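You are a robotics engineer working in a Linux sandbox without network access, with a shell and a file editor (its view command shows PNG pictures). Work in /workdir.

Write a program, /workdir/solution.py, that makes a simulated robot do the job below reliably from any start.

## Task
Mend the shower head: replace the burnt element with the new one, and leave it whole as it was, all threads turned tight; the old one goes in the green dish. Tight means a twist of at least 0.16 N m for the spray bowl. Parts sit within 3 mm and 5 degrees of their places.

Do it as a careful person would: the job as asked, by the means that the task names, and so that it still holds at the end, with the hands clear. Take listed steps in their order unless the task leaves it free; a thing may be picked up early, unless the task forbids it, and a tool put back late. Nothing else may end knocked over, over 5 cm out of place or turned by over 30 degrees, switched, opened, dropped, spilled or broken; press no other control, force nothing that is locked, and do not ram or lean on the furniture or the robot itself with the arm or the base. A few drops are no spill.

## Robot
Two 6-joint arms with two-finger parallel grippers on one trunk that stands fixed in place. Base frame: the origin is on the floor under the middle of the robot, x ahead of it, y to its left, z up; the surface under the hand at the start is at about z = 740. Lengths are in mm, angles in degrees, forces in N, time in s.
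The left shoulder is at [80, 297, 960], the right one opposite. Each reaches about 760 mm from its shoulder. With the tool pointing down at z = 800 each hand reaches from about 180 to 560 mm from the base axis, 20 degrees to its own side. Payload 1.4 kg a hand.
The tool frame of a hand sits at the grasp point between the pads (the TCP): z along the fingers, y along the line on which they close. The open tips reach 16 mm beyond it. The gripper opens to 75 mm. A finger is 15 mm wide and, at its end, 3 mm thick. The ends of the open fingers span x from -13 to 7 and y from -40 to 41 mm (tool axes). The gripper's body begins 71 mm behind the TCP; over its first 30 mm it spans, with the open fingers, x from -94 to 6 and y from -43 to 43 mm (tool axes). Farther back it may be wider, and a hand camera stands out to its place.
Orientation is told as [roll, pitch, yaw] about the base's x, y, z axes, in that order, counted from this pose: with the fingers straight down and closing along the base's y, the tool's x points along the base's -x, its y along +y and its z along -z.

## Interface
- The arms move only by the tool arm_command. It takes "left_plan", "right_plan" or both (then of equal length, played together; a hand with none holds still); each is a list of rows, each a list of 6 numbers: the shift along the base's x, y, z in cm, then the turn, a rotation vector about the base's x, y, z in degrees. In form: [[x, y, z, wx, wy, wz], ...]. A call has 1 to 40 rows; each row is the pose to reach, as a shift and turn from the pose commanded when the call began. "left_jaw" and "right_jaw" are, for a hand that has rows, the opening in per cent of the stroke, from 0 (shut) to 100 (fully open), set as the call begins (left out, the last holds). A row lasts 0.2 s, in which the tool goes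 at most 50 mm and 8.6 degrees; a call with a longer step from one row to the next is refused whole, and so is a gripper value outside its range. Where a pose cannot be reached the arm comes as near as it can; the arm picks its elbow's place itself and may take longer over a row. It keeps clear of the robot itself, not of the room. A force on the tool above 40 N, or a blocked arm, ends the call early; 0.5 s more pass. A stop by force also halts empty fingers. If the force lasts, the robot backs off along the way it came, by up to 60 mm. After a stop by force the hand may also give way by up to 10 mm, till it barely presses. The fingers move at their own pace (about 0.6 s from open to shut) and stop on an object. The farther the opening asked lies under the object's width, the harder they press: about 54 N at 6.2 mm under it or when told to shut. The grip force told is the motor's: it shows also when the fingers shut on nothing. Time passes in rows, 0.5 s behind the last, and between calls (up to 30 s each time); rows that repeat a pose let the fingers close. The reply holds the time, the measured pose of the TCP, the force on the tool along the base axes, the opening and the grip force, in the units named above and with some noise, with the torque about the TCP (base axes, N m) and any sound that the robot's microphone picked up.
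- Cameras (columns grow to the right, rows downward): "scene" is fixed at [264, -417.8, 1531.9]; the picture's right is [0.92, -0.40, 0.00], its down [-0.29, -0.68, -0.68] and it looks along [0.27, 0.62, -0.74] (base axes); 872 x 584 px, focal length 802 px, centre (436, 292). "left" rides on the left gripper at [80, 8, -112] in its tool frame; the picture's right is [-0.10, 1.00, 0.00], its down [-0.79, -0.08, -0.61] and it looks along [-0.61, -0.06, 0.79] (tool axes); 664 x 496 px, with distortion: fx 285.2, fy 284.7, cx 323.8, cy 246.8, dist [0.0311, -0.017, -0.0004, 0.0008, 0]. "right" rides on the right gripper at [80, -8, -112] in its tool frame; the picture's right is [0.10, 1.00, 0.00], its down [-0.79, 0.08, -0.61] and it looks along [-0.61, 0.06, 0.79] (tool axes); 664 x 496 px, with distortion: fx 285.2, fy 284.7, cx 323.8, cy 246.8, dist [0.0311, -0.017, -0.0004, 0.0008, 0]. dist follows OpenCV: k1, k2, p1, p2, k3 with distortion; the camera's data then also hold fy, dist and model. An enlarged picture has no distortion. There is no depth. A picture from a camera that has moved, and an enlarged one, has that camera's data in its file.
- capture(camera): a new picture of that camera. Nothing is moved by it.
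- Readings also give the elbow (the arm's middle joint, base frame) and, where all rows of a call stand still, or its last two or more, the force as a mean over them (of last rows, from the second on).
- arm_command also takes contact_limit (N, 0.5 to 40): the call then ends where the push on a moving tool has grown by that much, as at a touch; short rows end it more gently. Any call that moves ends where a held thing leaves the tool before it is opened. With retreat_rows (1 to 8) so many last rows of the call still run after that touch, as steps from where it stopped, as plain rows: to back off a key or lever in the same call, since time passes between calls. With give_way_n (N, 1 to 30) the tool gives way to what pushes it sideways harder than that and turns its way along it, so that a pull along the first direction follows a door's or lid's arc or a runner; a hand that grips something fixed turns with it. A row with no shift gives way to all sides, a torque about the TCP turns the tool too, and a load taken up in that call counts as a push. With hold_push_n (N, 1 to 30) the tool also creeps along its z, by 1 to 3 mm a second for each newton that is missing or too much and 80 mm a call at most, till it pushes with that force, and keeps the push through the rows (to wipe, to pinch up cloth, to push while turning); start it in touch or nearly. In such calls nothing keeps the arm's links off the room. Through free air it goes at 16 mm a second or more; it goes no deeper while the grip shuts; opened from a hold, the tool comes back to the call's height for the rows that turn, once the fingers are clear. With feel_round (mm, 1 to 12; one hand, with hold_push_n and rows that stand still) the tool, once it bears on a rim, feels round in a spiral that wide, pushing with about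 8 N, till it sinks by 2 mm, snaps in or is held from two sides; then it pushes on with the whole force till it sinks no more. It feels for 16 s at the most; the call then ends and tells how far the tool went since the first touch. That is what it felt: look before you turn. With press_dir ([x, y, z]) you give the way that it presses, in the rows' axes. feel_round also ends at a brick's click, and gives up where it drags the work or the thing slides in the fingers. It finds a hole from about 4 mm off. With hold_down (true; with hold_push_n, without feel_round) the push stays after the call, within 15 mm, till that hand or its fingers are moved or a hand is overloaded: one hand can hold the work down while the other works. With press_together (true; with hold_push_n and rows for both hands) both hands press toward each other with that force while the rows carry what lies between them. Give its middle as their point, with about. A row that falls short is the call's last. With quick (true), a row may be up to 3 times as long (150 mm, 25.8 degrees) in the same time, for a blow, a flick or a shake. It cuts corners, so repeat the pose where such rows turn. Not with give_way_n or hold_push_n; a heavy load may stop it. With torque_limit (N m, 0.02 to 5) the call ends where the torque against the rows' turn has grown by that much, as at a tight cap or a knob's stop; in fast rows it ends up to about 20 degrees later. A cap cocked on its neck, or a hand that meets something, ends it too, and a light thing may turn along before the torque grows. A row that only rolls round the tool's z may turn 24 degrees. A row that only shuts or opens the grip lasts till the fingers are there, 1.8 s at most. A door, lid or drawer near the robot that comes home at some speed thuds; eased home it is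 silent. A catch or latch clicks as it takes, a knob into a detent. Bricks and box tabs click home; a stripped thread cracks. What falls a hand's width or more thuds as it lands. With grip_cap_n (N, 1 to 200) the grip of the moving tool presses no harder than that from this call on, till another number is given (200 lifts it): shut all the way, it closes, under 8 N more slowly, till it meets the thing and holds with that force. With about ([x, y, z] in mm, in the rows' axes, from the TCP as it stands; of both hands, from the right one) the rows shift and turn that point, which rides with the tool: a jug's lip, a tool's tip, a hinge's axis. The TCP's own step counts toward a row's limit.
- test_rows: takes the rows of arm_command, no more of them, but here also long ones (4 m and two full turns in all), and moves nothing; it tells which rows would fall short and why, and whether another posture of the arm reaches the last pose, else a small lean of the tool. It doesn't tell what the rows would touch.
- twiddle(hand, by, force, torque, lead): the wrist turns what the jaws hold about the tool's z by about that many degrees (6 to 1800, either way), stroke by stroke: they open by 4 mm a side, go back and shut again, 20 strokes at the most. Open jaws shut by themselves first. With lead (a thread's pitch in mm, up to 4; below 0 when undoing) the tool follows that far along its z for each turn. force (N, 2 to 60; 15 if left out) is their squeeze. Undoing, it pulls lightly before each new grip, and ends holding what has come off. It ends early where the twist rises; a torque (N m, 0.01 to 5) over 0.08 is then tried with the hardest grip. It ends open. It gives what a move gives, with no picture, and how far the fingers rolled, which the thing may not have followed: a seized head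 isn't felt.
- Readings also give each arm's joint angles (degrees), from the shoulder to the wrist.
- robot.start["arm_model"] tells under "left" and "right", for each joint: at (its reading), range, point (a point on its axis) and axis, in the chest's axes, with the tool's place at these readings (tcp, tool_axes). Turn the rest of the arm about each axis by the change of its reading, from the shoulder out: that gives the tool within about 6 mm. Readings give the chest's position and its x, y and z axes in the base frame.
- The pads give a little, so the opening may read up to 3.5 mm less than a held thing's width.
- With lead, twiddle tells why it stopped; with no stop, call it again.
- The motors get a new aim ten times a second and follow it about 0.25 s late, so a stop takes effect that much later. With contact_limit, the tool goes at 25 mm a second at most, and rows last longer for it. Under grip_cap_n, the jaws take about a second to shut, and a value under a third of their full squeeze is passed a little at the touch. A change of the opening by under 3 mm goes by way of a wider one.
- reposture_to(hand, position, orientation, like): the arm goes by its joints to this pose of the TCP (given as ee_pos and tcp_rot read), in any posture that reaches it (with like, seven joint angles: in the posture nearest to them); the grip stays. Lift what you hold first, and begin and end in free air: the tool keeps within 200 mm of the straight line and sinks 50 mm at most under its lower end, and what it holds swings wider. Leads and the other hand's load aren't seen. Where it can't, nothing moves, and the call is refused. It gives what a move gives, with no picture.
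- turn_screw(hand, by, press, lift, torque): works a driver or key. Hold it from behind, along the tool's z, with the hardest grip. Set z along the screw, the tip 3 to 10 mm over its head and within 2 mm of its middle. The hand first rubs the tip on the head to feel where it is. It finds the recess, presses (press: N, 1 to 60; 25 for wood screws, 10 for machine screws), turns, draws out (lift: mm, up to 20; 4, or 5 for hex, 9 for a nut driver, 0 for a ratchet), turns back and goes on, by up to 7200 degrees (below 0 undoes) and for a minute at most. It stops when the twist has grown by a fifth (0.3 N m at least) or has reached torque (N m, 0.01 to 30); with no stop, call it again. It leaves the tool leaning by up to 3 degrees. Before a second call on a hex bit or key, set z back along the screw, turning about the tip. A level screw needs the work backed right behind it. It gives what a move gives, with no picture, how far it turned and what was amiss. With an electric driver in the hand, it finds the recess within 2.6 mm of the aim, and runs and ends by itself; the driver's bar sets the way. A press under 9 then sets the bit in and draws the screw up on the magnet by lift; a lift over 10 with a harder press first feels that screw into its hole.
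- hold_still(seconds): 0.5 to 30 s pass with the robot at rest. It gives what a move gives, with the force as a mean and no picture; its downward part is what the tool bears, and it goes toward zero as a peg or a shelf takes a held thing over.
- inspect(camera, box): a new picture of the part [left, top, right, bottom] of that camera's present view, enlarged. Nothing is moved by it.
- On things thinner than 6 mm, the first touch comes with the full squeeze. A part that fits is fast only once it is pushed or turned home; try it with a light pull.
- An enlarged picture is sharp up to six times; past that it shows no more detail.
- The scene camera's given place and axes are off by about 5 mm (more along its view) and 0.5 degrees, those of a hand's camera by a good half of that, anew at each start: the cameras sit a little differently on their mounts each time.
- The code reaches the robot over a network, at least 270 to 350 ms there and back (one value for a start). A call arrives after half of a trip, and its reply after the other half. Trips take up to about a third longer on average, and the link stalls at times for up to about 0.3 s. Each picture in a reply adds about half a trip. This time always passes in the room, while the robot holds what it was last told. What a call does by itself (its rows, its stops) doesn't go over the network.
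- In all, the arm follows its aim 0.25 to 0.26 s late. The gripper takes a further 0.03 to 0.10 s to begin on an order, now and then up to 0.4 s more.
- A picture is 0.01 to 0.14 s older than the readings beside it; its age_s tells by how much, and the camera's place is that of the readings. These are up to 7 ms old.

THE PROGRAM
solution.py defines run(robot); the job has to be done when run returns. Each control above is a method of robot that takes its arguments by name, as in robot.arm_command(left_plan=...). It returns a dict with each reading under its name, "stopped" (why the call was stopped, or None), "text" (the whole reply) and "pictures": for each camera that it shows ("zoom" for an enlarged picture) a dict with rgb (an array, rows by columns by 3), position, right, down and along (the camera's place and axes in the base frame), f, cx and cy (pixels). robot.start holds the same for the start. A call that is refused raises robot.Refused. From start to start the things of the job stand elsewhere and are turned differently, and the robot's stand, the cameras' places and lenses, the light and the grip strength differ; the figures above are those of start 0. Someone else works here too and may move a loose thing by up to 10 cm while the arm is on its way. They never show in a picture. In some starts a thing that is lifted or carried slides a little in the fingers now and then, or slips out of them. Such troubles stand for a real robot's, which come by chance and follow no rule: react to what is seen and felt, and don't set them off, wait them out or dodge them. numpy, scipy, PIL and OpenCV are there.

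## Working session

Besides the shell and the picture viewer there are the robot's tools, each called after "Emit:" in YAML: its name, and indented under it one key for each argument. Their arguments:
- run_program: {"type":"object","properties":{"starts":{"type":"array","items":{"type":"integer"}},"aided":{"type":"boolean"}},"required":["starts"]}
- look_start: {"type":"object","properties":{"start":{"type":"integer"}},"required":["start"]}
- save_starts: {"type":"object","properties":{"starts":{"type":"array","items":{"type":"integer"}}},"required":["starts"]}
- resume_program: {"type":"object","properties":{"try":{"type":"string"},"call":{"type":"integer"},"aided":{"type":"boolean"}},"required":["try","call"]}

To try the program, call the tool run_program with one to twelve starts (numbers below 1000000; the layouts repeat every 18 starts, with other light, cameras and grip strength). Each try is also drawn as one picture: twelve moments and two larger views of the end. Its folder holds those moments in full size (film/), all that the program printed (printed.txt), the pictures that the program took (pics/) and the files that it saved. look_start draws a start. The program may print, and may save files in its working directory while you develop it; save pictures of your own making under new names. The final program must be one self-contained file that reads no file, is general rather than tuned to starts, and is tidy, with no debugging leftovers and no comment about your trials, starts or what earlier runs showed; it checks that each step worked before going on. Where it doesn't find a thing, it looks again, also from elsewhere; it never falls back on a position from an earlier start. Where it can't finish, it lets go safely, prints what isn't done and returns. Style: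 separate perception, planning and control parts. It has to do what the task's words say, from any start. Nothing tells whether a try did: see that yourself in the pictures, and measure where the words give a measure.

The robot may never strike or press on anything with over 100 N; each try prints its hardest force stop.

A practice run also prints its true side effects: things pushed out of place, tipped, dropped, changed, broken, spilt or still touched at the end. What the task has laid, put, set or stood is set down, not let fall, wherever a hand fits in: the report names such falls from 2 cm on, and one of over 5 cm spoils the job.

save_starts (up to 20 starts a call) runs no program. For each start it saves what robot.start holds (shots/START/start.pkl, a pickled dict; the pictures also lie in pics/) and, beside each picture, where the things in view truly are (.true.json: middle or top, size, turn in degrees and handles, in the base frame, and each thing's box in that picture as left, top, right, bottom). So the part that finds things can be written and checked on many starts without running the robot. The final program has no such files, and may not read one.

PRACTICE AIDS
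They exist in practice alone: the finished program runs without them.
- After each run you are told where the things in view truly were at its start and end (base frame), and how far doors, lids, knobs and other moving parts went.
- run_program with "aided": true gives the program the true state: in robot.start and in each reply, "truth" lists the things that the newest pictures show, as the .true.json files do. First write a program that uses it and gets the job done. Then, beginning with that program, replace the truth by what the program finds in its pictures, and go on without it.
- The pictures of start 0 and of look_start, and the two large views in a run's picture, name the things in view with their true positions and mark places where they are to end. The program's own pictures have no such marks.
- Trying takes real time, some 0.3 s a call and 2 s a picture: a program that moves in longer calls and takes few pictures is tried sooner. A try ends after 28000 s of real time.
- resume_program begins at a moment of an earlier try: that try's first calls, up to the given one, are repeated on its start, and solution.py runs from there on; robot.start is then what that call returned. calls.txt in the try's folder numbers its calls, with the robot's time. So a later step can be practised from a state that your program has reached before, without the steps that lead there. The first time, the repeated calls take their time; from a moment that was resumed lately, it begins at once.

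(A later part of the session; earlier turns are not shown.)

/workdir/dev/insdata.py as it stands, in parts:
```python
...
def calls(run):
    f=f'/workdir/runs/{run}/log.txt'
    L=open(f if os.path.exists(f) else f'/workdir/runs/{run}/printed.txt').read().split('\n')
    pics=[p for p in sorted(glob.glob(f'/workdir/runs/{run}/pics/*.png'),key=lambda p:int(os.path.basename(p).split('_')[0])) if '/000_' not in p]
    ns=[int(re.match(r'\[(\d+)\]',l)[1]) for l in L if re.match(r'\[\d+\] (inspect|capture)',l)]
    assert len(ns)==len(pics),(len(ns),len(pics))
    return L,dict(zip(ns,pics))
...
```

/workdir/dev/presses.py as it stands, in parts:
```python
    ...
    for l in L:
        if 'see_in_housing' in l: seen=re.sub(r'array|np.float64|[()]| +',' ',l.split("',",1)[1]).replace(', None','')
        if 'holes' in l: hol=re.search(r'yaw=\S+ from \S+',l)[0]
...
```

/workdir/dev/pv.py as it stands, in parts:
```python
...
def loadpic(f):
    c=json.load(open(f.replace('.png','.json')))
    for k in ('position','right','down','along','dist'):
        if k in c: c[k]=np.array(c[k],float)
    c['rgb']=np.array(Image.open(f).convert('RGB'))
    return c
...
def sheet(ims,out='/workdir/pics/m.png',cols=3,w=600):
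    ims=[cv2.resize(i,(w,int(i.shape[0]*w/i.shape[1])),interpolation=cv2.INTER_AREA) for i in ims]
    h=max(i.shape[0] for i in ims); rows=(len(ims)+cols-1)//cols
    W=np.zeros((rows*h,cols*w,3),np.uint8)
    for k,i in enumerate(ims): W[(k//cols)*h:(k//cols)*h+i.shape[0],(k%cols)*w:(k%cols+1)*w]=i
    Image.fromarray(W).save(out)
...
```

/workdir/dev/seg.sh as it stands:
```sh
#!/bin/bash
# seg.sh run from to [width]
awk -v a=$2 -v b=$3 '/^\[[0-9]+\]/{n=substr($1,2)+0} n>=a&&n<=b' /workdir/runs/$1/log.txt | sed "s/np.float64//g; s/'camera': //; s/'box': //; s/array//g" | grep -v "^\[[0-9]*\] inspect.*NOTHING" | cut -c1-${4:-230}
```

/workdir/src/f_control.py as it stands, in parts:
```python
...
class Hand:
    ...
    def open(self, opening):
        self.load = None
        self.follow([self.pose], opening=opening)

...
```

Emit:
run_program:
  starts: [37,39,40,42,59,2,14,16]
  aided: true

```text
start 37: the program ran to its end; ended at 842 s after 415 calls; force stops 0; side effects: shower element is still touched; picture: runs/038_start37/film.png
truly, at the start (base frame, mm): new element middle [474.0, -28.0, 776.0], turned 99.0 degrees; spray bowl middle [525.0, 140.0, 824.0], turned -90.0 degrees; scrap dish top [525.0, -125.0, 756.0], turned -90.0 degrees; green dish middle [525.0, -125.0, 763.0], turned -90.0 degrees; shower housing middle [557.0, 140.0, 774.0], turned -90.0 degrees; shower work board middle [585.0, 140.0, 761.0], turned -90.0 degrees
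truly, at the end (base frame, mm): heating chamber middle [487.0, 359.0, 780.0], turned -62.0 degrees; new element middle [528.0, 140.0, 808.0], turned 89.0 degrees; spray bowl middle [610.0, 377.0, 788.0], turned 116.0 degrees; burnt element middle [508.0, -122.0, 772.0], turned -115.0 degrees; scrap dish top [526.0, -125.0, 756.0], turned -90.0 degrees; shower housing middle [559.0, 140.0, 774.0], turned -90.0 degrees; shower work board middle [586.0, 140.0, 761.0], turned -90.0 degrees; green dish middle [526.0, -125.0, 763.0], turned -90.0 degrees; shower leaflet middle [878.0, 109.0, 873.0], turned -90.0 degrees

start 39: the program ran to its end; ended at 864 s after 424 calls; force stops 0; side effects: shower element is still touched; picture: runs/038_start39/film.png
truly, at the start (base frame, mm): new element middle [430.0, -50.0, 776.0], turned 61.0 degrees; spray bowl middle [525.0, 90.0, 824.0], turned -90.0 degrees; scrap dish top [516.0, -159.0, 756.0], turned 150.0 degrees; green dish middle [516.0, -159.0, 763.0], turned 150.0 degrees; shower housing middle [557.0, 90.0, 774.0], turned -90.0 degrees; shower work board middle [585.0, 90.0, 761.0], turned -90.0 degrees
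truly, at the end (base frame, mm): heating chamber middle [499.0, 318.0, 780.0], turned -63.0 degrees; new element middle [521.0, 92.0, 820.0], turned 92.0 degrees; spray bowl middle [635.0, 321.0, 788.0], turned 116.0 degrees; burnt element middle [499.0, -148.0, 772.0], turned -105.0 degrees; scrap dish top [517.0, -159.0, 756.0], turned 150.0 degrees; shower housing middle [557.0, 90.0, 774.0], turned -90.0 degrees; shower work board middle [586.0, 90.0, 761.0], turned -90.0 degrees; green dish middle [517.0, -159.0, 763.0], turned 150.0 degrees; shower leaflet middle [868.0, 67.0, 873.0], turned -90.0 degrees
325 Trouble the new element sits badly in the fingers

start 40: the program ran to its end; ended at 928 s after 234 calls; force stops 0; side effects: none; picture: runs/038_start40/film.png
truly, at the start (base frame, mm): new element middle [449.0, 36.0, 776.0], turned 38.0 degrees; spray bowl middle [475.0, 140.0, 824.0], turned -90.0 degrees; scrap dish top [475.0, -125.0, 756.0], turned -90.0 degrees; shower housing middle [506.0, 140.0, 774.0], turned -90.0 degrees; green dish middle [475.0, -125.0, 763.0], turned -90.0 degrees; shower work board middle [535.0, 140.0, 761.0], turned -90.0 degrees
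truly, at the end (base frame, mm): heating chamber middle [475.0, 138.0, 810.0], turned -89.0 degrees; new element middle [449.0, 36.0, 776.0], turned 38.0 degrees; spray bowl middle [572.0, 309.0, 788.0], turned -180.0 degrees; scrap dish top [475.0, -125.0, 756.0], turned -90.0 degrees
85 Trouble: the spray bowl slipped out of the fingers
107 Trouble: the spray bowl isn't to be seen
127 Trouble: the spray bowl isn't to be seen
148 Trouble: the spray bowl isn't to be seen
170 Trouble: the spray bowl isn't to be seen
192 Trouble: the spray bowl isn't to be seen
213 Trouble: the spray bowl isn't to be seen
234 Trouble: the spray bowl isn't to be seen

start 42: the program ran to its end; ended at 857 s after 418 calls; force stops 0; side effects: shower element is still touched; picture: runs/038_start42/film.png
truly, at the start (base frame, mm): new element middle [610.0, 122.0, 776.0], turned 146.0 degrees; spray bowl middle [525.0, 240.0, 824.0], turned -90.0 degrees; scrap dish top [525.0, -25.0, 756.0], turned -90.0 degrees; shower housing middle [556.0, 240.0, 774.0], turned -90.0 degrees; green dish middle [525.0, -25.0, 763.0], turned -90.0 degrees; shower work board middle [585.0, 240.0, 761.0], turned -90.0 degrees
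truly, at the end (base frame, mm): new element middle [526.0, 241.0, 808.0], turned 89.0 degrees; spray bowl middle [598.0, 485.0, 788.0], turned 110.0 degrees; burnt element middle [510.0, -26.0, 772.0], turned -109.0 degrees; scrap dish top [526.0, -25.0, 756.0], turned -90.0 degrees; shower housing middle [557.0, 241.0, 775.0], turned -91.0 degrees; shower work board middle [586.0, 240.0, 761.0], turned -90.0 degrees; green dish middle [526.0, -25.0, 763.0], turned -90.0 degrees; shower leaflet middle [873.0, 210.0, 873.0], turned -91.0 degrees

start 59: the program ran to its end; ended at 897 s after 422 calls; force stops 0; side effects: shower element is still touched; picture: runs/038_start59/film.png
truly, at the start (base frame, mm): new element middle [457.0, 153.0, 768.0], turned -154.0 degrees; spray bowl middle [475.0, 240.0, 824.0], turned -90.0 degrees; scrap dish top [475.0, -25.0, 756.0], turned -90.0 degrees; shower housing middle [507.0, 240.0, 774.0], turned -90.0 degrees; green dish middle [475.0, -25.0, 763.0], turned -90.0 degrees; shower work board middle [535.0, 240.0, 761.0], turned -90.0 degrees
truly, at the end (base frame, mm): heating chamber middle [453.0, 456.0, 780.0], turned -59.0 degrees; new element middle [475.0, 241.0, 808.0], turned 91.0 degrees; spray bowl middle [593.0, 459.0, 788.0], turned 112.0 degrees; burnt element middle [468.0, -28.0, 772.0], turned -112.0 degrees; scrap dish top [476.0, -25.0, 756.0], turned -90.0 degrees; shower housing middle [507.0, 240.0, 775.0], turned -90.0 degrees; shower work board middle [536.0, 240.0, 761.0], turned -90.0 degrees; green dish middle [476.0, -25.0, 763.0], turned -90.0 degrees; shower leaflet middle [815.0, 240.0, 873.0], turned -90.0 degrees
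391 Trouble the new element sits badly in the fingers

start 2: the program ran to its end; ended at 488 s after 198 calls; force stops 0; side effects: none; picture: runs/038_start2/film.png
truly, at the start (base frame, mm): new element middle [428.0, 244.0, 776.0], turned -169.0 degrees; spray bowl middle [525.0, 240.0, 824.0], turned -90.0 degrees; scrap dish top [525.0, -25.0, 756.0], turned -90.0 degrees; shower housing middle [557.0, 240.0, 774.0], turned -90.0 degrees; green dish middle [525.0, -25.0, 763.0], turned -90.0 degrees; shower work board middle [585.0, 240.0, 761.0], turned -90.0 degrees
truly, at the end (base frame, mm): heating chamber middle [491.0, 455.0, 780.0], turned -61.0 degrees; new element middle [526.0, 240.0, 808.0], turned -90.0 degrees; spray bowl middle [610.0, 472.0, 788.0], turned 107.0 degrees; burnt element middle [534.0, -39.0, 778.0], turned -100.0 degrees; scrap dish top [525.0, -25.0, 756.0], turned -90.0 degrees
193 Trouble the right hand didn't get to its goal (out of reach)

start 14: the program ran to its end; ended at 565 s after 249 calls; force stops 0; side effects: none; picture: runs/038_start14/film.png
truly, at the start (base frame, mm): new element middle [433.0, -92.0, 776.0], turned 23.0 degrees; spray bowl middle [525.0, 40.0, 824.0], turned -90.0 degrees; scrap dish top [525.0, -225.0, 756.0], turned -90.0 degrees; green dish middle [525.0, -225.0, 763.0], turned -90.0 degrees; shower housing middle [556.0, 40.0, 774.0], turned -90.0 degrees; shower work board middle [585.0, 40.0, 761.0], turned -90.0 degrees
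truly, at the end (base frame, mm): heating chamber middle [503.0, 258.0, 780.0], turned -59.0 degrees; new element middle [527.0, 40.0, 808.0], turned 89.0 degrees; spray bowl middle [636.0, 262.0, 788.0], turned 110.0 degrees; burnt element middle [533.0, -233.0, 778.0], turned -106.0 degrees; scrap dish top [542.0, -223.0, 756.0], turned -88.0 degrees
244 Trouble the housing isn't where it was

start 16: the program ran to its end; ended at 827 s after 432 calls; force stops 0; side effects: shower element is still touched; picture: runs/038_start16/film.png
truly, at the start (base frame, mm): new element middle [498.0, 121.0, 776.0], turned 136.0 degrees; spray bowl middle [475.0, 240.0, 824.0], turned -90.0 degrees; scrap dish top [372.0, 105.0, 756.0], turned -10.0 degrees; green dish middle [372.0, 105.0, 763.0], turned -10.0 degrees; shower housing middle [507.0, 240.0, 774.0], turned -90.0 degrees; shower work board middle [535.0, 240.0, 761.0], turned -90.0 degrees
truly, at the end (base frame, mm): heating chamber middle [452.0, 454.0, 780.0], turned -59.0 degrees; new element middle [479.0, 242.0, 848.0], turned 87.0 degrees; spray bowl middle [594.0, 461.0, 788.0], turned 114.0 degrees; burnt element middle [357.0, 95.0, 772.0], turned -152.0 degrees; scrap dish top [372.0, 105.0, 756.0], turned -10.0 degrees; shower housing middle [507.0, 240.0, 780.0], turned -92.0 degrees; shower work board middle [535.0, 240.0, 761.0], turned -90.0 degrees; green dish middle [372.0, 105.0, 763.0], turned -10.0 degrees; shower leaflet middle [822.0, 226.0, 873.0], turned -88.0 degrees
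415 Trouble the housing can't be made out
420 Trouble the housing can't be made out
423 Trouble the housing can't be made out
426 Trouble the housing can't be made out
429 Trouble the housing can't be made out
432 Trouble the housing can't be made out
```

```bash
cd /workdir; for d in runs/038*; do echo $d; grep PROBE $d/log.txt | sort -k2,2 -s | cut -c7-240; done
```

```text
runs/038_start14
B az 23 yaw 3.0 true 4.0 from [ 0.6  0.1 41.1] | 4N no   p=[ 0.3 -0.1 37. ] tilt=[-1.1  0. ] F=[-1.9 -0.1  6.3] | 7N no   p=[ 0.4 -0.2 36.9] tilt=[-2.  -0.1] F=[-3.4  1.5  9.1]
B az 20 yaw -2.2 true -2.0 from [ 0.3 -0.7 42.2] | 4N SNAP p=[ 0.6 -0.2 31. ] tilt=[-0.6  0.7] F=[-1.5  0.3  4.3]
C az 22 yaw 2.5 true 4.0 from [-0.6 -0.6 42.6] | 4N no   p=[ 0.4 -0.1 37. ] tilt=[-1.7 -0.3] F=[-1.9  1.   5.7] | 7N no   p=[ 0.4 -0.  36.9] tilt=[-3.1 -0.7] F=[-2.5  2.7  8.9]
runs/038_start16
A az -83 yaw 0.5 true -1.0 from [ 0.6  0.6 43. ] | 4N SNAP p=[ 0.6 -0.2 31.1] tilt=[-0.1  0.6] F=[-1.4 -0.7  4.7]
A az -80 yaw 2.4 true 1.0 from [-0.1 -0.4 42.3] | 4N no   p=[ 1.  -0.2 31.9] tilt=[-0.2 -0.2] F=[-1.1 -0.3  5.7] | 7N SNAP p=[ 0.6 -0.  31.1] tilt=[-0.5  0. ] F=[-2.9 -1.6  7.7]
A az -85 yaw -2.3 true -3.0 from [-0.2 -0.2 40.5] | 4N no   p=[ 0.8 -0.3 36.3] tilt=[-1.1  0.6] F=[-2.2 -0.1  5.3] | 7N no   p=[ 0.8 -0.2 32.6] tilt=[-1.1  0.7] F=[-1.4 -3.3  6.7]
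B az -85 yaw -2.6 true -4.0 from [ 0.8  0.4 42.8] | 4N no   p=[ 0.9 -0.2 36.6] tilt=[-1.5  0.1] F=[ 0.1 -1.   5.1] | 7N no   p=[ 0.8 -0.3 36. ] tilt=[-4.   0.8] F=[-1.9 -2.6  8.4]
B az -79 yaw 2.2 true 2.0 from [ 0.7  0.3 42.1] | 4N no   p=[ 0.7 -0.2 36.1] tilt=[-0.4  0.4] F=[-2.3 -1.1  5.6] | 7N SNAP p=[ 0.7 -0.3 31.1] tilt=[-0.9  0.5] F=[-0.1 -1.3  7.9]
B az -83 yaw -0.8 true -1.0 from [-0.3 -0.3 42.5] | 4N SNAP p=[ 0.6 -0.3 31. ] tilt=[-0.5  0.8] F=[-0.1 -0.5  5.7]
C az -83 yaw -2.3 true -4.0 from [-0.1 -1.3 42.4] | 4N no   p=[ 0.9 -0.1 36.4] tilt=[-2.  -0.4] F=[ 0.2 -0.7  4.6] | 7N no   p=[ 0.8 -0.3 35.6] tilt=[-4.7  0.3] F=[-0.7 -0.5  8. ]
C az -80 yaw 3.0 true 2.0 from [-0.8 -0.1 42.8] | 4N SNAP p=[ 0.8 -0.2 31. ] tilt=[-0.8  0.6] F=[ 1.2 -0.9  5.1]
runs/038_start2
C az 54 yaw -0.7 true 0.0 from [ 0.5  0.4 42.4] | 4N SNAP p=[ 0.3  0.1 31.2] tilt=[-0.8 -0.5] F=[-0.6  0.8  5.5]
runs/038_start37
A az -51 yaw 0.2 true 1.0 from [ 0.3 -0.  41.2] | 4N no   p=[ 1.1 -0.2 32.2] tilt=[-0.7 -0.2] F=[-2.6 -0.3  4.7] | 7N SNAP p=[ 0.2 -0.1 31.2] tilt=[-0.3 -0. ] F=[-6.9 -2.6  8.1]
A az -49 yaw 2.5 true 5.0 from [-0.6 -0.2 42.5] | 4N no   p=[ 0.3 -0.1 37. ] tilt=[ 0.1 -0.3] F=[-2.5 -0.8  4.6] | 7N no   p=[-0.2 -0.2 36.6] tilt=[ 1.7 -0.2] F=[-5.7 -0.9  7.4]
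A az -54 yaw -1.9 true -1.0 from [-0.2  0.7 41.6] | 4N SNAP p=[ 0.7 -0.3 31.2] tilt=[1.5 0.6] F=[-4.6 -1.5  5.1]
B az -52 yaw -0.2 true 1.0 from [-0.1 -0.3 42.1] | 4N SNAP p=[ 0.1 -0.1 31.1] tilt=[-0.1 -0.1] F=[-3.4 -3.2  5.4]
B az -50 yaw 2.2 true 4.0 from [ 0.5 -0.1 42.6] | 4N no   p=[ 0.5 -0.1 37.1] tilt=[-0.7  0.1] F=[-3.2 -0.5  6.5] | 7N no   p=[ 0.6  0.  36.7] tilt=[-1.2  0.1] F=[-5.5 -1.3  8.7]
B az -55 yaw -2.1 true -1.0 from [ 0.2 -0.5 40.8] | 4N SNAP p=[10.2  0.3 33.4] tilt=[-2.5  2. ] F=[-3.  -2.3  6. ]
C az -52 yaw -0.7 true 2.0 from [ 0.2  0.9 41.7] | 4N SNAP p=[ 0.2  0.1 31.2] tilt=[-0.5 -0.4] F=[-2.2 -1.5  6.6]
C az -50 yaw 2.2 true 4.0 from [ 0.1  0.6 41.1] | 4N no   p=[ 0.4 -0.  36.8] tilt=[-1.1 -0.6] F=[-4.2 -1.7  6.8] | 7N no   p=[ 1.3 -0.1 32.3] tilt=[-2.  -0.6] F=[-1.2 -0.8  6.8]
C az -54 yaw -1.6 true 0.0 from [ 0.6  0.  40.6] | 4N SNAP p=[ 0.5 -0.2 31.1] tilt=[-1.   0.2] F=[-1.6 -2.7  5.3]
runs/038_start39
A az -17 yaw -0.4 true 1.0 from [-0.6 -0.6 40.6] | 4N SNAP p=[ 0.4  0.2 31. ] tilt=[ 0.3 -0.2] F=[-5.5  1.3  2.3]
A az -18 yaw -2.9 true -1.0 from [-0.2 -0.4 42.3] | 4N SNAP p=[ 1.5 -0.2 31.1] tilt=[ 1.6 -0.2] F=[-5.2 -0.2  2.3]
A az -15 yaw 1.8 true 3.0 from [-0.1  0.1 42.2] | 4N no   p=[ 1.  -0.1 36.8] tilt=[-1.   0.2] F=[-1.6 -0.1  5.2] | 7N no   p=[ 0.7 -0.  35.9] tilt=[2.4 0.5] F=[-6.4  1.9  8.4]
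B az -15 yaw 0.4 true 3.0 from [-0.3 -0.4 42.5] | 4N SNAP p=[ 1.3 -0.1 31. ] tilt=[2.3 0. ] F=[-4.3 -0.6  7.2]
B az -24 yaw -1.9 true 1.0 from [ 0.5  0.4 42.8] | 4N SNAP p=[ 0.5  0.1 31. ] tilt=[-0.1  0.1] F=[-7.   0.4  5.2]
B az -20 yaw 2.3 true 4.0 from [-0.5  0.6 42.1] | 4N no   p=[ 0.8 -0.  36.8] tilt=[ 0.6 -0.1] F=[-2.6  0.7  4.6] | 7N no   p=[-0.2  0.2 36.1] tilt=[ 5.8 -0. ] F=[-4.5  0.9  8. ]
C az -15 yaw 0.3 true 2.0 from [-0.1 -0.3 42.1] | 4N no   p=[ 1.4  0.  32. ] tilt=[-1.8 -0.4] F=[-2.6  0.5  5.5] | 7N SNAP p=[ 1.8 -0.  31. ] tilt=[ 1.6 -0.3] F=[-3.4  2.   9.4]
C az -19 yaw -1.8 true 0.0 from [-0.1 -0.6 41.2] | 4N SNAP p=[ 9.2  0.6 33.2] tilt=[-4.5  2.5] F=[-3.5 -1.1  7. ]
C az -22 yaw 1.8 true 3.0 from [ 0.  -0.2 42.4] | 4N no   p=[ 1.   0.2 36.5] tilt=[-1.5 -0.1] F=[-4.   1.2  6.2] | 7N SNAP p=[ 0.9  0.1 31.1] tilt=[-0.9 -0.1] F=[ 1.  -0.3  5. ]
runs/038_start40
runs/038_start42
A az -69 yaw 2.0 true 2.0 from [ 0.1  0.2 41.9] | 4N no   p=[ 0.9 -0.1 32.1] tilt=[0.9 0.8] F=[-1.1 -2.8  3.7] | 7N SNAP p=[ 0.4 -0.2 31.1] tilt=[0.3 0.7] F=[-3.2 -1.7  7.3]
A az -72 yaw -2.0 true -2.0 from [-0.2  1.  42.1] | 4N no   p=[ 1.  -0.1 32.3] tilt=[0.4 0.7] F=[-1.2 -1.8  4.7] | 7N SNAP p=[ 0.5 -0.2 31.2] tilt=[-0.3  0.7] F=[-3.5 -1.7  7.9]
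A az -71 yaw 0.6 true 0.0 from [-0.7  0.2 42.9] | 4N SNAP p=[ 0.5 -0.1 31.1] tilt=[-0.   0.4] F=[-1.3 -0.8  6.3]
B az -68 yaw 3.7 true 3.0 from [ 0.5  0.2 42.8] | 4N no   p=[ 1.1  0.  36.7] tilt=[-0.3  1.3] F=[-1.4 -1.3  5.6] | 7N no   p=[ 1.6 -0.  36.2] tilt=[-0.7  1.6] F=[-2.8 -2.8  8.8]
B az -74 yaw -2.9 true -3.0 from [ 0.3  0.7 42.9] | 4N no   p=[ 1.1 -0.2 36.5] tilt=[-2.  -0.2] F=[-1.   0.4  5.7] | 7N no   p=[ 1.2 -0.2 35.9] tilt=[-2.7 -0. ] F=[-3.2 -4.3  7.4]
B az -71 yaw 0.5 true 0.0 from [ 0.2 -0.8 43. ] | 4N SNAP p=[ 0.7 -0.2 31.1] tilt=[-0.7  0.5] F=[ 0.7 -5.   4.4]
C az -71 yaw 0.3 true 1.0 from [-0.2  0.7 42. ] | 4N SNAP p=[ 0.7 -0.2 31.1] tilt=[-0.6  0.7] F=[ 0.1 -2.7  5.6]
C az -74 yaw -2.9 true -3.0 from [-0.3  0.7 41.3] | 4N no   p=[ 0.7 -0.2 36.7] tilt=[-1.8  0.4] F=[-1.2  0.8  6.1] | 7N no   p=[ 0.8 -0.1 36.1] tilt=[-2.8  0.7] F=[-1.6 -2.5  8.8]
C az -69 yaw 2.5 true 2.0 from [ 0.6 -0.1 41.9] | 4N no   p=[ 1.1 -0.1 31.9] tilt=[-0.   0.1] F=[0.  0.  3.9] | 7N SNAP p=[ 0.6 -0.2 31.1] tilt=[-0.3  0.2] F=[-0.1 -3.1  7.7]
runs/038_start59
A az -48 yaw -2.1 true 0.0 from [ 0.5  0.5 41.4] | 4N SNAP p=[ 0.2  0.  31.2] tilt=[-0.1 -0.2] F=[-3.4  1.9  2.2]
A az -47 yaw -0.5 true 1.0 from [-0.2  0.4 42.2] | 4N SNAP p=[ 0.2 -0.1 31.1] tilt=[-0.4 -0.2] F=[-4.4 -1.   2.2]
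A az -45 yaw 2.1 true 4.0 from [ 0.3  0.1 42.3] | 4N no   p=[ 0.2 -0.1 37. ] tilt=[ 0.6 -0.6] F=[-3.  -0.9  4.7] | 7N no   p=[ 0.7 -0.1 36.1] tilt=[ 3.8 -0. ] F=[-3.8 -1.4  7.9]
B az -45 yaw 2.0 true 4.0 from [-0.  -0.7 41.9] | 4N no   p=[ 0.5  0.1 36.8] tilt=[-1.1 -0.1] F=[-2.8 -0.5  4.6] | 7N no   p=[ 0.4  0.1 36.1] tilt=[-1.6  0.2] F=[-5.3 -1.5  9.2]
B az -50 yaw -2.8 true -1.0 from [ 0.5 -0.4 42.5] | 4N SNAP p=[ 0.5 -0.1 31.2] tilt=[-0.6  0.1] F=[-2.2 -2.5  3.7]
B az -47 yaw -0.5 true 2.0 from [-0.1  0.6 41.9] | 4N SNAP p=[ 0.1  0.2 31.1] tilt=[-0.3 -0.3] F=[-2.5 -0.6  6.8]
C az -44 yaw 1.3 true 3.0 from [ 0.2 -0.2 41.4] | 4N no   p=[ 0.3  0.1 36.8] tilt=[-0.1 -1.1] F=[-3.4 -1.9  6.4] | 7N no   p=[ 0.1 -0.2 36.2] tilt=[-0.8 -0.8] F=[-4.9 -1.6 10.3]
C az -49 yaw -1.6 true 0.0 from [-0.1  0.6 42.5] | 4N SNAP p=[ 1.4 -0.2 31.2] tilt=[ 1.  -0.1] F=[ 0.5 -1.   5.8]
C az -54 yaw 0.3 true 2.0 from [-0.6  0.1 42. ] | 4N SNAP p=[ 0.4 -0.1 31.2] tilt=[-0.7  0. ] F=[ 0.2 -0.7  4.1]
```

```bash
cd /workdir; python dev/rev.py 038 | cut -c1-700; dev/seg.sh 038_start40 82 107 200
```

```text
[82] t=237.4 arm_ left 5 [ 0.  0. 20.  0.  0.  0.]  -> p=[467.5, 133.7, 889.7] r=[1.5, -33.8, 37.2] F=[0.7, 0.0, -3.4] Tz=-0.04 w=32.9 g=34.5 
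[83] inspect {'right', [230, 76, 419, 217]}
      fit BOWL p=[468.4 140.7 807.9] d=[-4.8  0.8  3.4] tilt=[ 1.7 -0.2 57.3] yaw=0.0 share=0.61 n=249
      dots p=[468.3 140.3 808.3] tilt=[ 1.7 -0.1] yaw=24.9 share=0.93 n=99
      fit HOUSING_SIDE p=[472.8 138.6 750.8] d=[-0.4 -1.3 -0.2] tilt=[ 0.   0.  57.3] yaw=0.8 share=0.51 n=160
      TRUE [('spray bowl', [471.0, 141.0, 845.0], 143.0, 2), ('shower housing', [506.0, 139.0, 774.0], -89.0, 0)]
    bowl_height ((57.4), 953, None)
[84] t=241.9 arm_ left 8 [ 0.  0. 42.  0.  0.  0.]  -> p=[467.6, 132.4, 932.7] r=[1.5, -33.8, 37.2] F=[-0.1, -0.4, -2.1] Tz=-0.04 w=32.9 g=34.4 
[85] t=245.3 arm_ left 21 [123.3 225.3 -77.   -2.9  -3.  -31.7]  -> p=[547.1, 240.6, 946.6] r=[-1.5, -35.2, 23.4] F=[-0.5, 0.8, -1.5] Tz=-0.07 w=0.1 g=45.1 ['stopped in row 12 (left hand): the held th
Trouble: the spray bowl slipped out of the fingers
[86] t=250.7 arm_ right 22 [-232.3 -449.1  -40.2   -2.6   38.2 -123.1] {'right_jaw': 100.0} -> p=[167.3, -501.1, 960.9] r=[0.2, -5.2, -59.7] F=[1.1, -0.6, 0.5] Tz=0.0 w=74.5 g=0.1 
[87] t=255.5 arm_ left 20 [-378.8  258.5   13.   -19.7   23.    35.6] {'left_jaw': 100.0} -> p=[164.5, 503.4, 960.8] r=[0.3, -5.6, 61.1] F=[1.0, 1.7, 0.7] Tz=0.03 w=75.1 g=0.1 
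[88] capture {'scene'}
[89] inspect {'scene', [301, 197, 538, 357]}
      resting BOWL at [477.8 136.7 788. ] p=[477.8 136.7 788. ] tilt=[ 0.   0.  57.3] share=0.00 n=0
[90] t=268.9 arm_ left 13 [ 284.9 -165.4   15.4    2.3   -4.   -55.5]  -> p=[451.7, 333.1, 978.6] r=[-0.3, -10.1, 4.5] F=[-4.4, -0.2, -1.9] Tz=0.01 w=75.1 g=0.1 
[91] capture {'left'}
[92] inspect {'left', [0, 32, 286, 246]}
      resting BOWL at [477.8 136.7 788. ] p=[477.8 136.7 788. ] tilt=[ 0.   0.  57.3] share=0.00 n=0
[93] t=279.8 arm_ left 13 [-286.4  166.9  -18.5   -2.5    4.4   55.5] {'left_jaw': 100.0} -> p=[163.5, 502.6, 959.4] r=[0.4, -4.6, 60.8] F=[0.3, 2.1, 1.7] Tz=0.02 w=75.1 g=0.0 
[94] t=284.5 arm_ left 19 [ 270.5 -357.7    1.2    3.3  -10.9  -83.1]  -> p=[431.3, 143.4, 960.7] r=[-0.3, -14.6, -23.3] F=[-3.5, 1.7, -1.0] Tz=0.04 w=75.1 g=0.0 
[95] capture {'left'}
[96] inspect {'left', [194, 38, 488, 257]}
      resting BOWL at [477.8 136.7 788. ] p=[477.8 136.7 788. ] tilt=[ 0.   0.  57.3] share=0.00 n=0
[97] t=297.0 arm_ left 19 [-267.3  356.6   -0.8   -3.1   10.1   83.1] {'left_jaw': 100.0} -> p=[167.3, 502.1, 959.3] r=[0.4, -5.8, 60.4] F=[0.3, 0.3, 0.0] Tz=0.01 w=75.1 g=0.0 
[98] t=301.9 arm_ right 20 [268.3 392.7  -0.4  -3.3 -10.5  86.6]  -> p=[435.8, -107.6, 960.0] r=[0.1, -15.6, 27.2] F=[-5.0, -1.2, -0.8] Tz=0.0 w=74.5 g=0.0 
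[99] capture {'right'}
[100] inspect {'right', [370, 157, 582, 316]}
      resting BOWL at [477.8 136.7 788. ] p=[477.8 136.7 788. ] tilt=[ 0.   0.  57.3] share=0.00 n=0
[101] t=316.9 arm_ right 20 [-271.6 -392.7    0.1    3.2   11.2  -86.9] {'right_jaw': 100.0} -> p=[160.9, -501.3, 958.5] r=[-0.6, -4.8, -60.5] F=[1.7, -2.5, 0.6] Tz=-0.01 w=74.5 g=0.0 
[102] t=322.8 arm_ right 25 [266.2 523.7  -2.1  -2.2 -17.3 101.2]  -> p=[429.5, 26.1, 960.9] r=[0.5, -20.2, 41.9] F=[-1.5, -0.8, 1.2] Tz=0.03 w=74.5 g=0.1 
[103] capture {'right'}
[104] inspect {'right', [243, 99, 485, 280]}
      resting BOWL at [477.8 136.7 788. ] p=[477.8 136.7 788. ] tilt=[ 0.   0.  57.3] share=0.00 n=0
[105] t=338.3 arm_ right 25 [-264.2 -526.1    0.1    2.1   17.  -101.3] {'right_jaw': 100.0} -> p=[162.3, -504.1, 957.2] r=[-0.7, -4.8, -60.4] F=[1.2, -2.5, 0.3] Tz=-0.01 w=74.5 g=0.1 
[106] capture {'scene'}
[107] inspect {'scene', [301, 197, 538, 357]}
      resting BOWL at [477.8 136.7 788. ] p=[477.8 136.7 788. ] tilt=[ 0.   0.  57.3] share=0.00 n=0
Trouble: the spray bowl isn't to be seenTraceback (most recent call last):
  File "/workdir/dev/rev.py", line 16, in <module>
    F=np.array(eval(m[1]))
               ~~~~^^^^^^
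  File "<string>", line 1
    -1.9  1.   5.7
          ^^
SyntaxError: invalid syntax
```

```bash
cd /workdir; sed -i "s/m=re.search(r'F=\\\\\[(\[^\\\\\]\]\*)\\\\\]',l)/m=None if l.startswith('PROBE') else re.search(r'F=\\\\[([^\\\\]]*)\\\\]',l)/" dev/rev.py; grep -n "F=" dev/rev.py; python - <<'EOF'
exec(open('/workdir/dev/insdata.py').read().split("if __name__")[0])
L,P=calls('038_start40')
sheet([loadpic(P[n])['rgb'] for n in (88,91,95,103)],cols=2,w=800)
EOF
```

```text
14:        m=None if l.startswith('PROBE') else re.search(r'F=\[([^\]]*)\]',l)
16:            F=np.array(eval(m[1]))
```

View /workdir/pics/m.png

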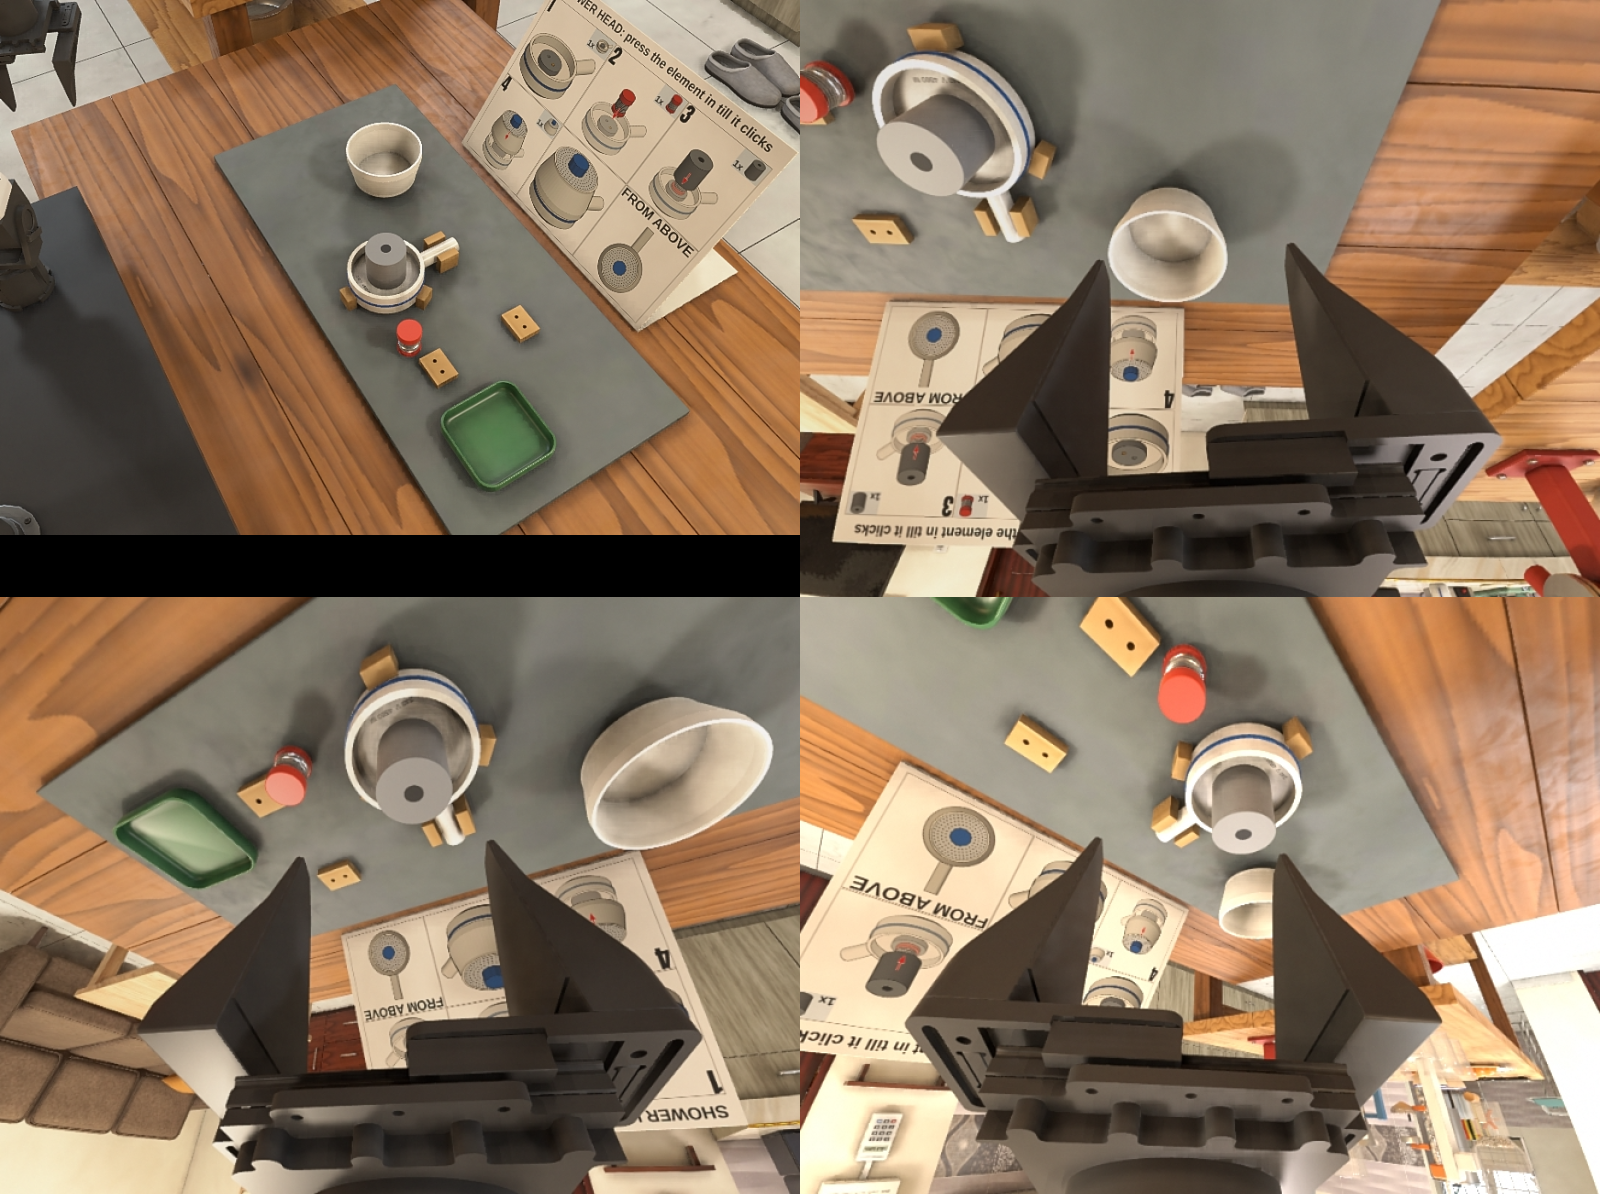

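```bash
cd /workdir; for d in runs/0[2-3]*; do f=$d/log.txt; [ -f $f ] || f=$d/printed.txt; n=$(grep -c "^\[" $f); s=$(grep -E "slipped out|the held th" $f | cut -c1-120 | head -3); echo "$d $n $s"; done | awk '$2>60' | cut -c1-250
```

```text
runs/023_start14 65 
    raise Lost(f"the {part.name} slipped out of the fingers")
<run_path>.Lost: the spray bowl slipped out of the fingers
runs/029_start14 122 
runs/030_start14 131 
runs/031_start18 350 
runs/031_start23 196 
runs/032_start20 370 
runs/032_start27 329 
runs/032_start30 327 
runs/032_start32 336 
runs/032_start34 345 
runs/034_start37 280 
runs/034_start39 253 
runs/034_start40 377 [107] t=293.6 arm_ left 18 [-21.6 217.1 -68.    0.1  -0.2  29.6]  -> p=[468.8, 355.6, 838.6] r=[1.9, -37.3, 7.2] F=[0.2,
Trouble: the chamber slipped out of the fingers
[108] t=294.6 arm_ left 4 [ 0.  0. 45.  0.  0.  0.]  -> p=[464.2, 354.2, 837.0] r=[1.9, -36.3, 7.1] F=[-0.4, 0.4, 0.7] T
runs/034_start42 258 
runs/034_start43 355 
runs/034_start44 327 
runs/034_start46 317 
runs/034_start47 322 
runs/034_start49 334 
runs/034_start51 313 
runs/034_start53 325 
runs/034_start59 207 
runs/035_start39 180 
runs/036_start39 347 
runs/037_start39 280 
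runs/038_start14 249 
runs/038_start16 432 
runs/038_start2 198 
runs/038_start37 415 
runs/038_start39 424 
runs/038_start40 234 [85] t=245.3 arm_ left 21 [123.3 225.3 -77.   -2.9  -3.  -31.7]  -> p=[547.1, 240.6, 946.6] r=[-1.5, -35.2, 23.4] F=[-0.
Trouble: the spray bowl slipped out of the fingers
runs/038_start42 418 
runs/038_start59 422 
```

```bash
cd /workdir; python dev/rev.py 038 | cut -c1-420; grep -n -A28 "see_dish" runs/038_start14/log.txt | tail -75 | sed "s/np.float64//g; s/array//g" | cut -c1-330 | head -60
```

```text
038_start14 prepare@0 remove_bowl@9 remove_chamber@102 discard_burnt@119 <pop@137> <snap@239> 
    !244 Trouble the housing isn't where it was <reach@247>
    min: BOWL=0.67@4 resting ELEMENT=0.76@7 shape=0.65@11 dots=0.91@26 HOUSING_SIDE=0.52@93 CHAMBER=0.79@114 HOUSING=0.27@243 ELEMENT=0.73@152 pins=0.67@198
038_start16 prepare@0 remove_bowl@9 remove_chamber@94 discard_burnt@111 <pop@126> <snap@242> <pop@251> <snap@273> <pop@282> <snap@310> <pop@319> <snap@338> <pop@347> <snap@375> <pop@384> 
    !415 Trouble the housing can't be made out 
    !420 Trouble the housing can't be made out 
    !423 Trouble the housing can't be made out 
    !426 Trouble the housing can't be made out 
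    !429 Trouble the housing can't be made out 
    !432 Trouble the housing can't be made out
    min: BOWL=0.51@22 resting ELEMENT=0.8@7 shape=0.64@11 dots=0.58@14 HOUSING_SIDE=0.5@85 CHAMBER=0.78@98 HOUSING=0.11@415 ELEMENT=0.74@141 pins=0.55@186
038_start2 prepare@0 remove_bowl@9 remove_chamber@100 discard_burnt@117 <pop@132> <snap@189> <reach@192> <reach@193> 
    !193 Trouble the right hand didn't get to its goal (out of reach) <reach@196>
    min: BOWL=0.74@42 resting ELEMENT=0.87@7 shape=0.72@11 dots=0.87@14 HOUSING_SIDE=0.51@91 CHAMBER=0.85@106 HOUSING=0.78@122 ELEMENT=0.89@186 pins=0.71@172
038_start37 prepare@0 remove_bowl@9 remove_chamber@98 discard_burnt@115 <pop@132> <snap@171> <pop@180> <snap@202> <pop@211> <snap@239> <pop@245> <snap@271> <pop@280> <snap@329> <pop@338> <snap@384> <pop@393> <snap@412>
    min: BOWL=0.69@16 resting ELEMENT=0.9@7 shape=0.59@11 dots=0.93@89 HOUSING_SIDE=0.47@89 CHAMBER=0.84@102 HOUSING=0.67@175 ELEMENT=0.55@413 pins=0.7@152
038_start39 prepare@0 remove_bowl@9 remove_chamber@102 discard_burnt@119 <pop@134> <snap@175> <pop@184> <snap@203> <pop@212> <snap@228> <pop@237> <snap@256> <pop@266> <snap@282> <pop@291> 
    !325 Trouble the new element sits badly in the fingers <snap@356> <pop@365> <snap@387> <pop@396>
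    min: BOWL=0.33@101 resting ELEMENT=0.85@7 shape=0.67@11 dots=0.93@41 HOUSING_SIDE=0.53@93 CHAMBER=0.71@119 HOUSING=0.68@263 ELEMENT=0.54@258 pins=0.21@336
038_start40 prepare@0 remove_bowl@9 <stop@85> 
    !85 Trouble: the spray bowl slipped out of the fingers 
    !107 Trouble: the spray bowl isn't to be seen 
    !127 Trouble: the spray bowl isn't to be seen 
    !148 Trouble: the spray bowl isn't to be seen 
    !170 Trouble: the spray bowl isn't to be seen 
    !192 Trouble: the spray bowl isn't to be seen 
    !213 Trouble: the spray bowl isn't to be seen 
    !234 Trouble: the spray bowl isn't to be seen
    min: BOWL=0.59@18 resting ELEMENT=0.89@7 shape=0.56@12 dots=0.71@26 HOUSING_SIDE=0.51@83 resting BOWL=0.0@89
038_start42 prepare@0 remove_bowl@9 remove_chamber@92 discard_burnt@111 <pop@126> <snap@195> <pop@204> <snap@229> <pop@238> <snap@263> <pop@272> <snap@354> <pop@363> <snap@385> <pop@394> <snap@416>
    min: BOWL=0.7@16 resting ELEMENT=0.87@7 shape=0.65@11 dots=0.71@70 HOUSING_SIDE=0.52@83 CHAMBER=0.76@111 HOUSING=0.76@269 ELEMENT=0.79@141 pins=0.5@152
038_start59 prepare@0 remove_bowl@9 remove_chamber@94 discard_burnt@111 <pop@128> <snap@214> <pop@223> <snap@269> <pop@278> <snap@294> <pop@303> <snap@319> <pop@328> <snap@347> <pop@356> 
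    !391 Trouble the new element sits badly in the fingers <snap@420>
    min: BOWL=0.71@35 resting ELEMENT=0.96@7 shape=0.61@11 dots=0.79@14 HOUSING_SIDE=0.52@85 CHAMBER=0.82@98 HOUSING=0.69@351 ELEMENT=0.75@348 pins=0.32@400
10:    see_dish (True, ([ 521.2, -238.3,  756. ]), None)
11-[6] capture {'camera': 'scene'}
12-[7] inspect {'camera': 'scene', 'box': [338, 366, 537, 500]}
13-      resting ELEMENT at [ 431.8 -102.7  752. ] p=[433.7 -98.7 748.3] tilt=[-0.   0.6 57.3] share=0.76 n=163
14-      TRUE [('new element', [433.0, -92.0, 776.0], 23.0, 0)]
15-    hunt ('new element', ([ 431.8, -101.8,  776.5]), ([-0. ,  0.6, 57.3]), None)
16-[8] inspect {'camera': 'left', 'box': [176, 139, 474, 363]}
17-      fit shape p=[166.  496.7 959.2] d=[ 1.  -0.2 -0.9] tilt=[  2.1   3.9 -57.1] yaw=-119.5 share=0.95 n=122
18-[9] inspect {'camera': 'right', 'box': [175, 140, 474, 364]}
19-      fit shape p=[ 161.1 -493.2  960.4] d=[-1.2  3.6  1.6] tilt=[  2.1  -4.  -57.1] yaw=119.5 share=0.95 n=122
20-##### remove_bowl t=9.6 undone=0
21-[10] t=33.2 arm_ right 19 [236.  344.5  39.2  -1.5 -37.4 112.6] {'right_jaw': 0.0} -> p=[399.6, -158.1, 998.9] r=[0.1, -35.8, 54.9] F=[0.6, 0.2, 1.3] Tz=-0.04 w=0.1 g=44.1 
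22-[11] inspect {'camera': 'right', 'box': [159, 27, 489, 273]}
23-      fit shape p=[508.8  32.3 732.5] d=[-14.8   3.6 -19.5] tilt=[ 3.7  1.  57.2] yaw=2.0 share=0.65 n=206
24-[12] inspect {'camera': 'right', 'box': [255, 78, 413, 197]}
25-      fit shape p=[525.5  37.  743.3] d=[ 0.  -0.  -0.2] tilt=[ 0.1  0.1 57.3] yaw=2.1 share=0.65 n=430
26-[13] t=42.4 arm_ left 27 [ 358.4 -465.   -50.3   -9.7  -35.9 -147. ] {'left_jaw': 100.0} -> p=[523.7, 35.6, 911.1] r=[0.8, -32.4, -90.4] F=[-5.4, 2.2, -1.4] Tz=0.02 w=75.0 g=0.1 
27-[14] inspect {'camera': 'left', 'box': [48, 0, 581, 398]}
28-      fit BOWL p=[524.3  36.4 791.1] d=[0.7 7.7 3.1] tilt=[ 0.1  0.8 57.3] yaw=-0.0 share=0.82 n=234
29-      dots p=[524.3  36.3 791.3] tilt=[0. 1.] yaw=-28.7 share=0.99 n=109
30-[15] t=46.5 arm_ left 9 [ -0.4   7.8 -21.7  -0.7   0.9  -0.4] {'left_jaw': 76.0} -> p=[520.9, 43.6, 889.0] r=[-1.1, -32.9, -90.1] F=[-4.1, -0.3, 0.0] Tz=0.05 w=56.8 g=0.1 
31-[16] inspect {'camera': 'left', 'box': [137, 2, 516, 285]}
32-      fit BOWL p=[525.5  40.  791. ] d=[ 1.   1.6 -0.3] tilt=[-0.  -0.2 57.3] yaw=-28.7 share=0.75 n=316
33-      dots p=[525.5  40.1 791.2] tilt=[ 0.  -0.1] yaw=-28.5 share=0.97 n=102
34-[17] t=50.6 arm_ left 9 [ 3.3  1.   0.7 -0.2 -0.8  0.3] {'left_jaw': 76.0} -> p=[525.0, 43.3, 889.9] r=[-0.3, -33.2, -90.5] F=[0.9, -0.3, 1.0] Tz=0.02 w=56.8 g=0.0 
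35-[18] inspect {'camera': 'left', 'box': [128, 0, 510, 285]}
36-      fit BOWL p=[525.2  39.4 791.2] d=[-0.3 -0.5  0. ] tilt=[-0.  -0.1 57.3] yaw=-28.5 share=0.76 n=318
37-      dots p=[525.2  39.5 791.4] tilt=[-0. -0.] yaw=-28.6 share=0.98 n=102
38-[19] t=54.3 arm_ left 7 [-1.2  1.  -8.3  0.2 -0.   1.4]  -> p=[522.8, 44.8, 878.4] r=[0.1, -33.4, -90.2] F=[-4.0, 0.9, -0.1] Tz=-0.05 w=56.8 g=0.0 
--
268:    see_dish (True, ([ 530.9, -221.4,  756. ]), None)
269-[143] inspect {'camera': 'right', 'box': [215, 119, 438, 286]}
270-      fit ELEMENT p=[ 522.9 -225.4  846.4] d=[ 0.4  0.8 -0.2] tilt=[24.8  1.1 51.6] yaw=-37.3 share=0.97 n=222
271-    into_dish ('right', (11.3), 33, ([ 18.6, -12.5,   8.7]))
272-[144] t=383.3 arm_ right 15 [-11.9   1.6 -63.4 -17.3 -46.5  33.9]  -> p=[518.5, -227.1, 820.9] r=[-40.1, -34.8, 59.0] F=[-2.3, -0.4, 1.6] Tz=-0.05 w=30.4 g=45.1 
273-[145] t=387.7 arm_ right 18 [0. 0. 0. 0. 0. 0.] {'hold_push_n': 2.0, 'press_dir': [-0.0, -0.0, -1.0]} -> p=[524.9, -224.5, 778.2] r=[-42.0, -35.9, 60.4] F=[-1.6, -1.3, 4.4] Tz=0.0 w=30.4 g=45.1 
274-[146] t=389.2 arm_ right 2 [0. 0. 0. 0. 0. 0.] {'right_jaw': 73.33333333333333} -> p=[523.7, -225.8, 775.6] r=[-41.7, -35.7, 60.2] F=[-1.7, 0.5, 1.5] Tz=-0.02 w=54.9 g=0.2 
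275-[147] t=391.1 arm_ right 5 [ 0.  0. 50.  0.  0.  0.]  -> p=[523.5, -225.1, 824.6] r=[-41.6, -35.7, 60.3] F=[-0.2, -0.1, -2.0] Tz=0.0 w=54.9 g=0.1 
276-[148] t=396.0 arm_ right 20 [-358.5 -274.9  135.4   45.    33.6  -97.5] {'right_jaw': 100.0} -> p=[163.9, -502.9, 959.1] r=[-0.3, -4.9, -59.2] F=[1.4, -0.1, -0.8] Tz=0.05 w=74.7 g=0.1 
277-[149] capture {'camera': 'scene'}
278-      dish [ 538.9 -225.4  756. ] 0.87
279-      TRUE []
280:    see_dish (True, ([ 538.9, -225.4,  756. ]), None)
281-[150] inspect {'camera': 'scene', 'box': [459, 407, 714, 578]}
282-      filled True 0.237
283-      TRUE [('burnt element', [533.0, -233.0, 778.0], -106.0, 28)]
284-    best_grasp ('left', 'new element', (Grasp(yaw=(-46.3258919035256), lean=(54.0), hold=None), (11.32455532033676)))
285-[151] t=403.8 arm_ left 28 [ 265.6 -589.2 -121.5    6.9  -56.5  -98.8] {'left_jaw': 100.0} -> p=[427.1, -88.7, 839.9] r=[0.9, -53.3, -47.3] F=[-1.2, 2.9, 0.5] Tz=-0.05 w=75.1 g=0.1 
286-[152] inspect {'camera': 'left', 'box': [101, 0, 538, 326]}
287-      fit ELEMENT p=[430.4 -99.4 760.4] d=[-3.1 -8.1  8.4] tilt=[ 0.2  3.  57.2] yaw=-0.0 share=0.73 n=122
288-[153] t=408.2 arm_ left 8 [ -2.1  -1.7 -15.5  -3.8   0.2   0.3] {'left_jaw': 73.33333333333333} -> p=[426.1, -88.1, 823.4] r=[-2.7, -56.0, -43.9] F=[-0.9, 0.8, 0.8] Tz=0.01 w=54.7 g=0.1 
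289-[154] inspect {'camera': 'left', 'box': [204, 82, 424, 246]}
290-      fit ELEMENT p=[430.8 -95.6 759.7] d=[ 0.2 -0.4 -0.2] tilt=[ 0.2  0.1 57.3] yaw=-0.0 share=0.92 n=306
291-[155] t=411.7 arm_ left 8 [ -0.4  -2.6 -21.2  -0.7   0.7  -0.2]  -> p=[426.1, -90.4, 801.6] r=[-4.1, -55.8, -42.8] F=[-2.5, 0.9, 2.0] Tz=0.02 w=54.7 g=0.0 
292-[156] inspect {'camera': 'left', 'box': [211, 123, 432, 288]}
293-      fit ELEMENT p=[431.  -96.5 759.6] d=[-0.  -1.1 -0.2] tilt=[ 0.1 -0.2 57.3] yaw=-0.0 share=0.91 n=259
294-[157] inspect {'camera': 'left', 'box': [250, 119, 382, 217]}
295-      pins yaw=-65.0 share=0.76 n=550
296-[158] t=415.5 arm_ left 2 [0. 0. 0. 0. 0. 0.] {'grip_cap_n': 45.0, 'left_jaw': 0.0} -> p=[426.6, -91.6, 803.1] r=[-4.7, -56.2, -42.4] F=[-2.0, 2.7, 0.3] Tz=-0.01 w=30.7 g=40.7 
297-      TRUE [('new element', [434.0, -92.0, 777.0], 23.0, 1)]
```

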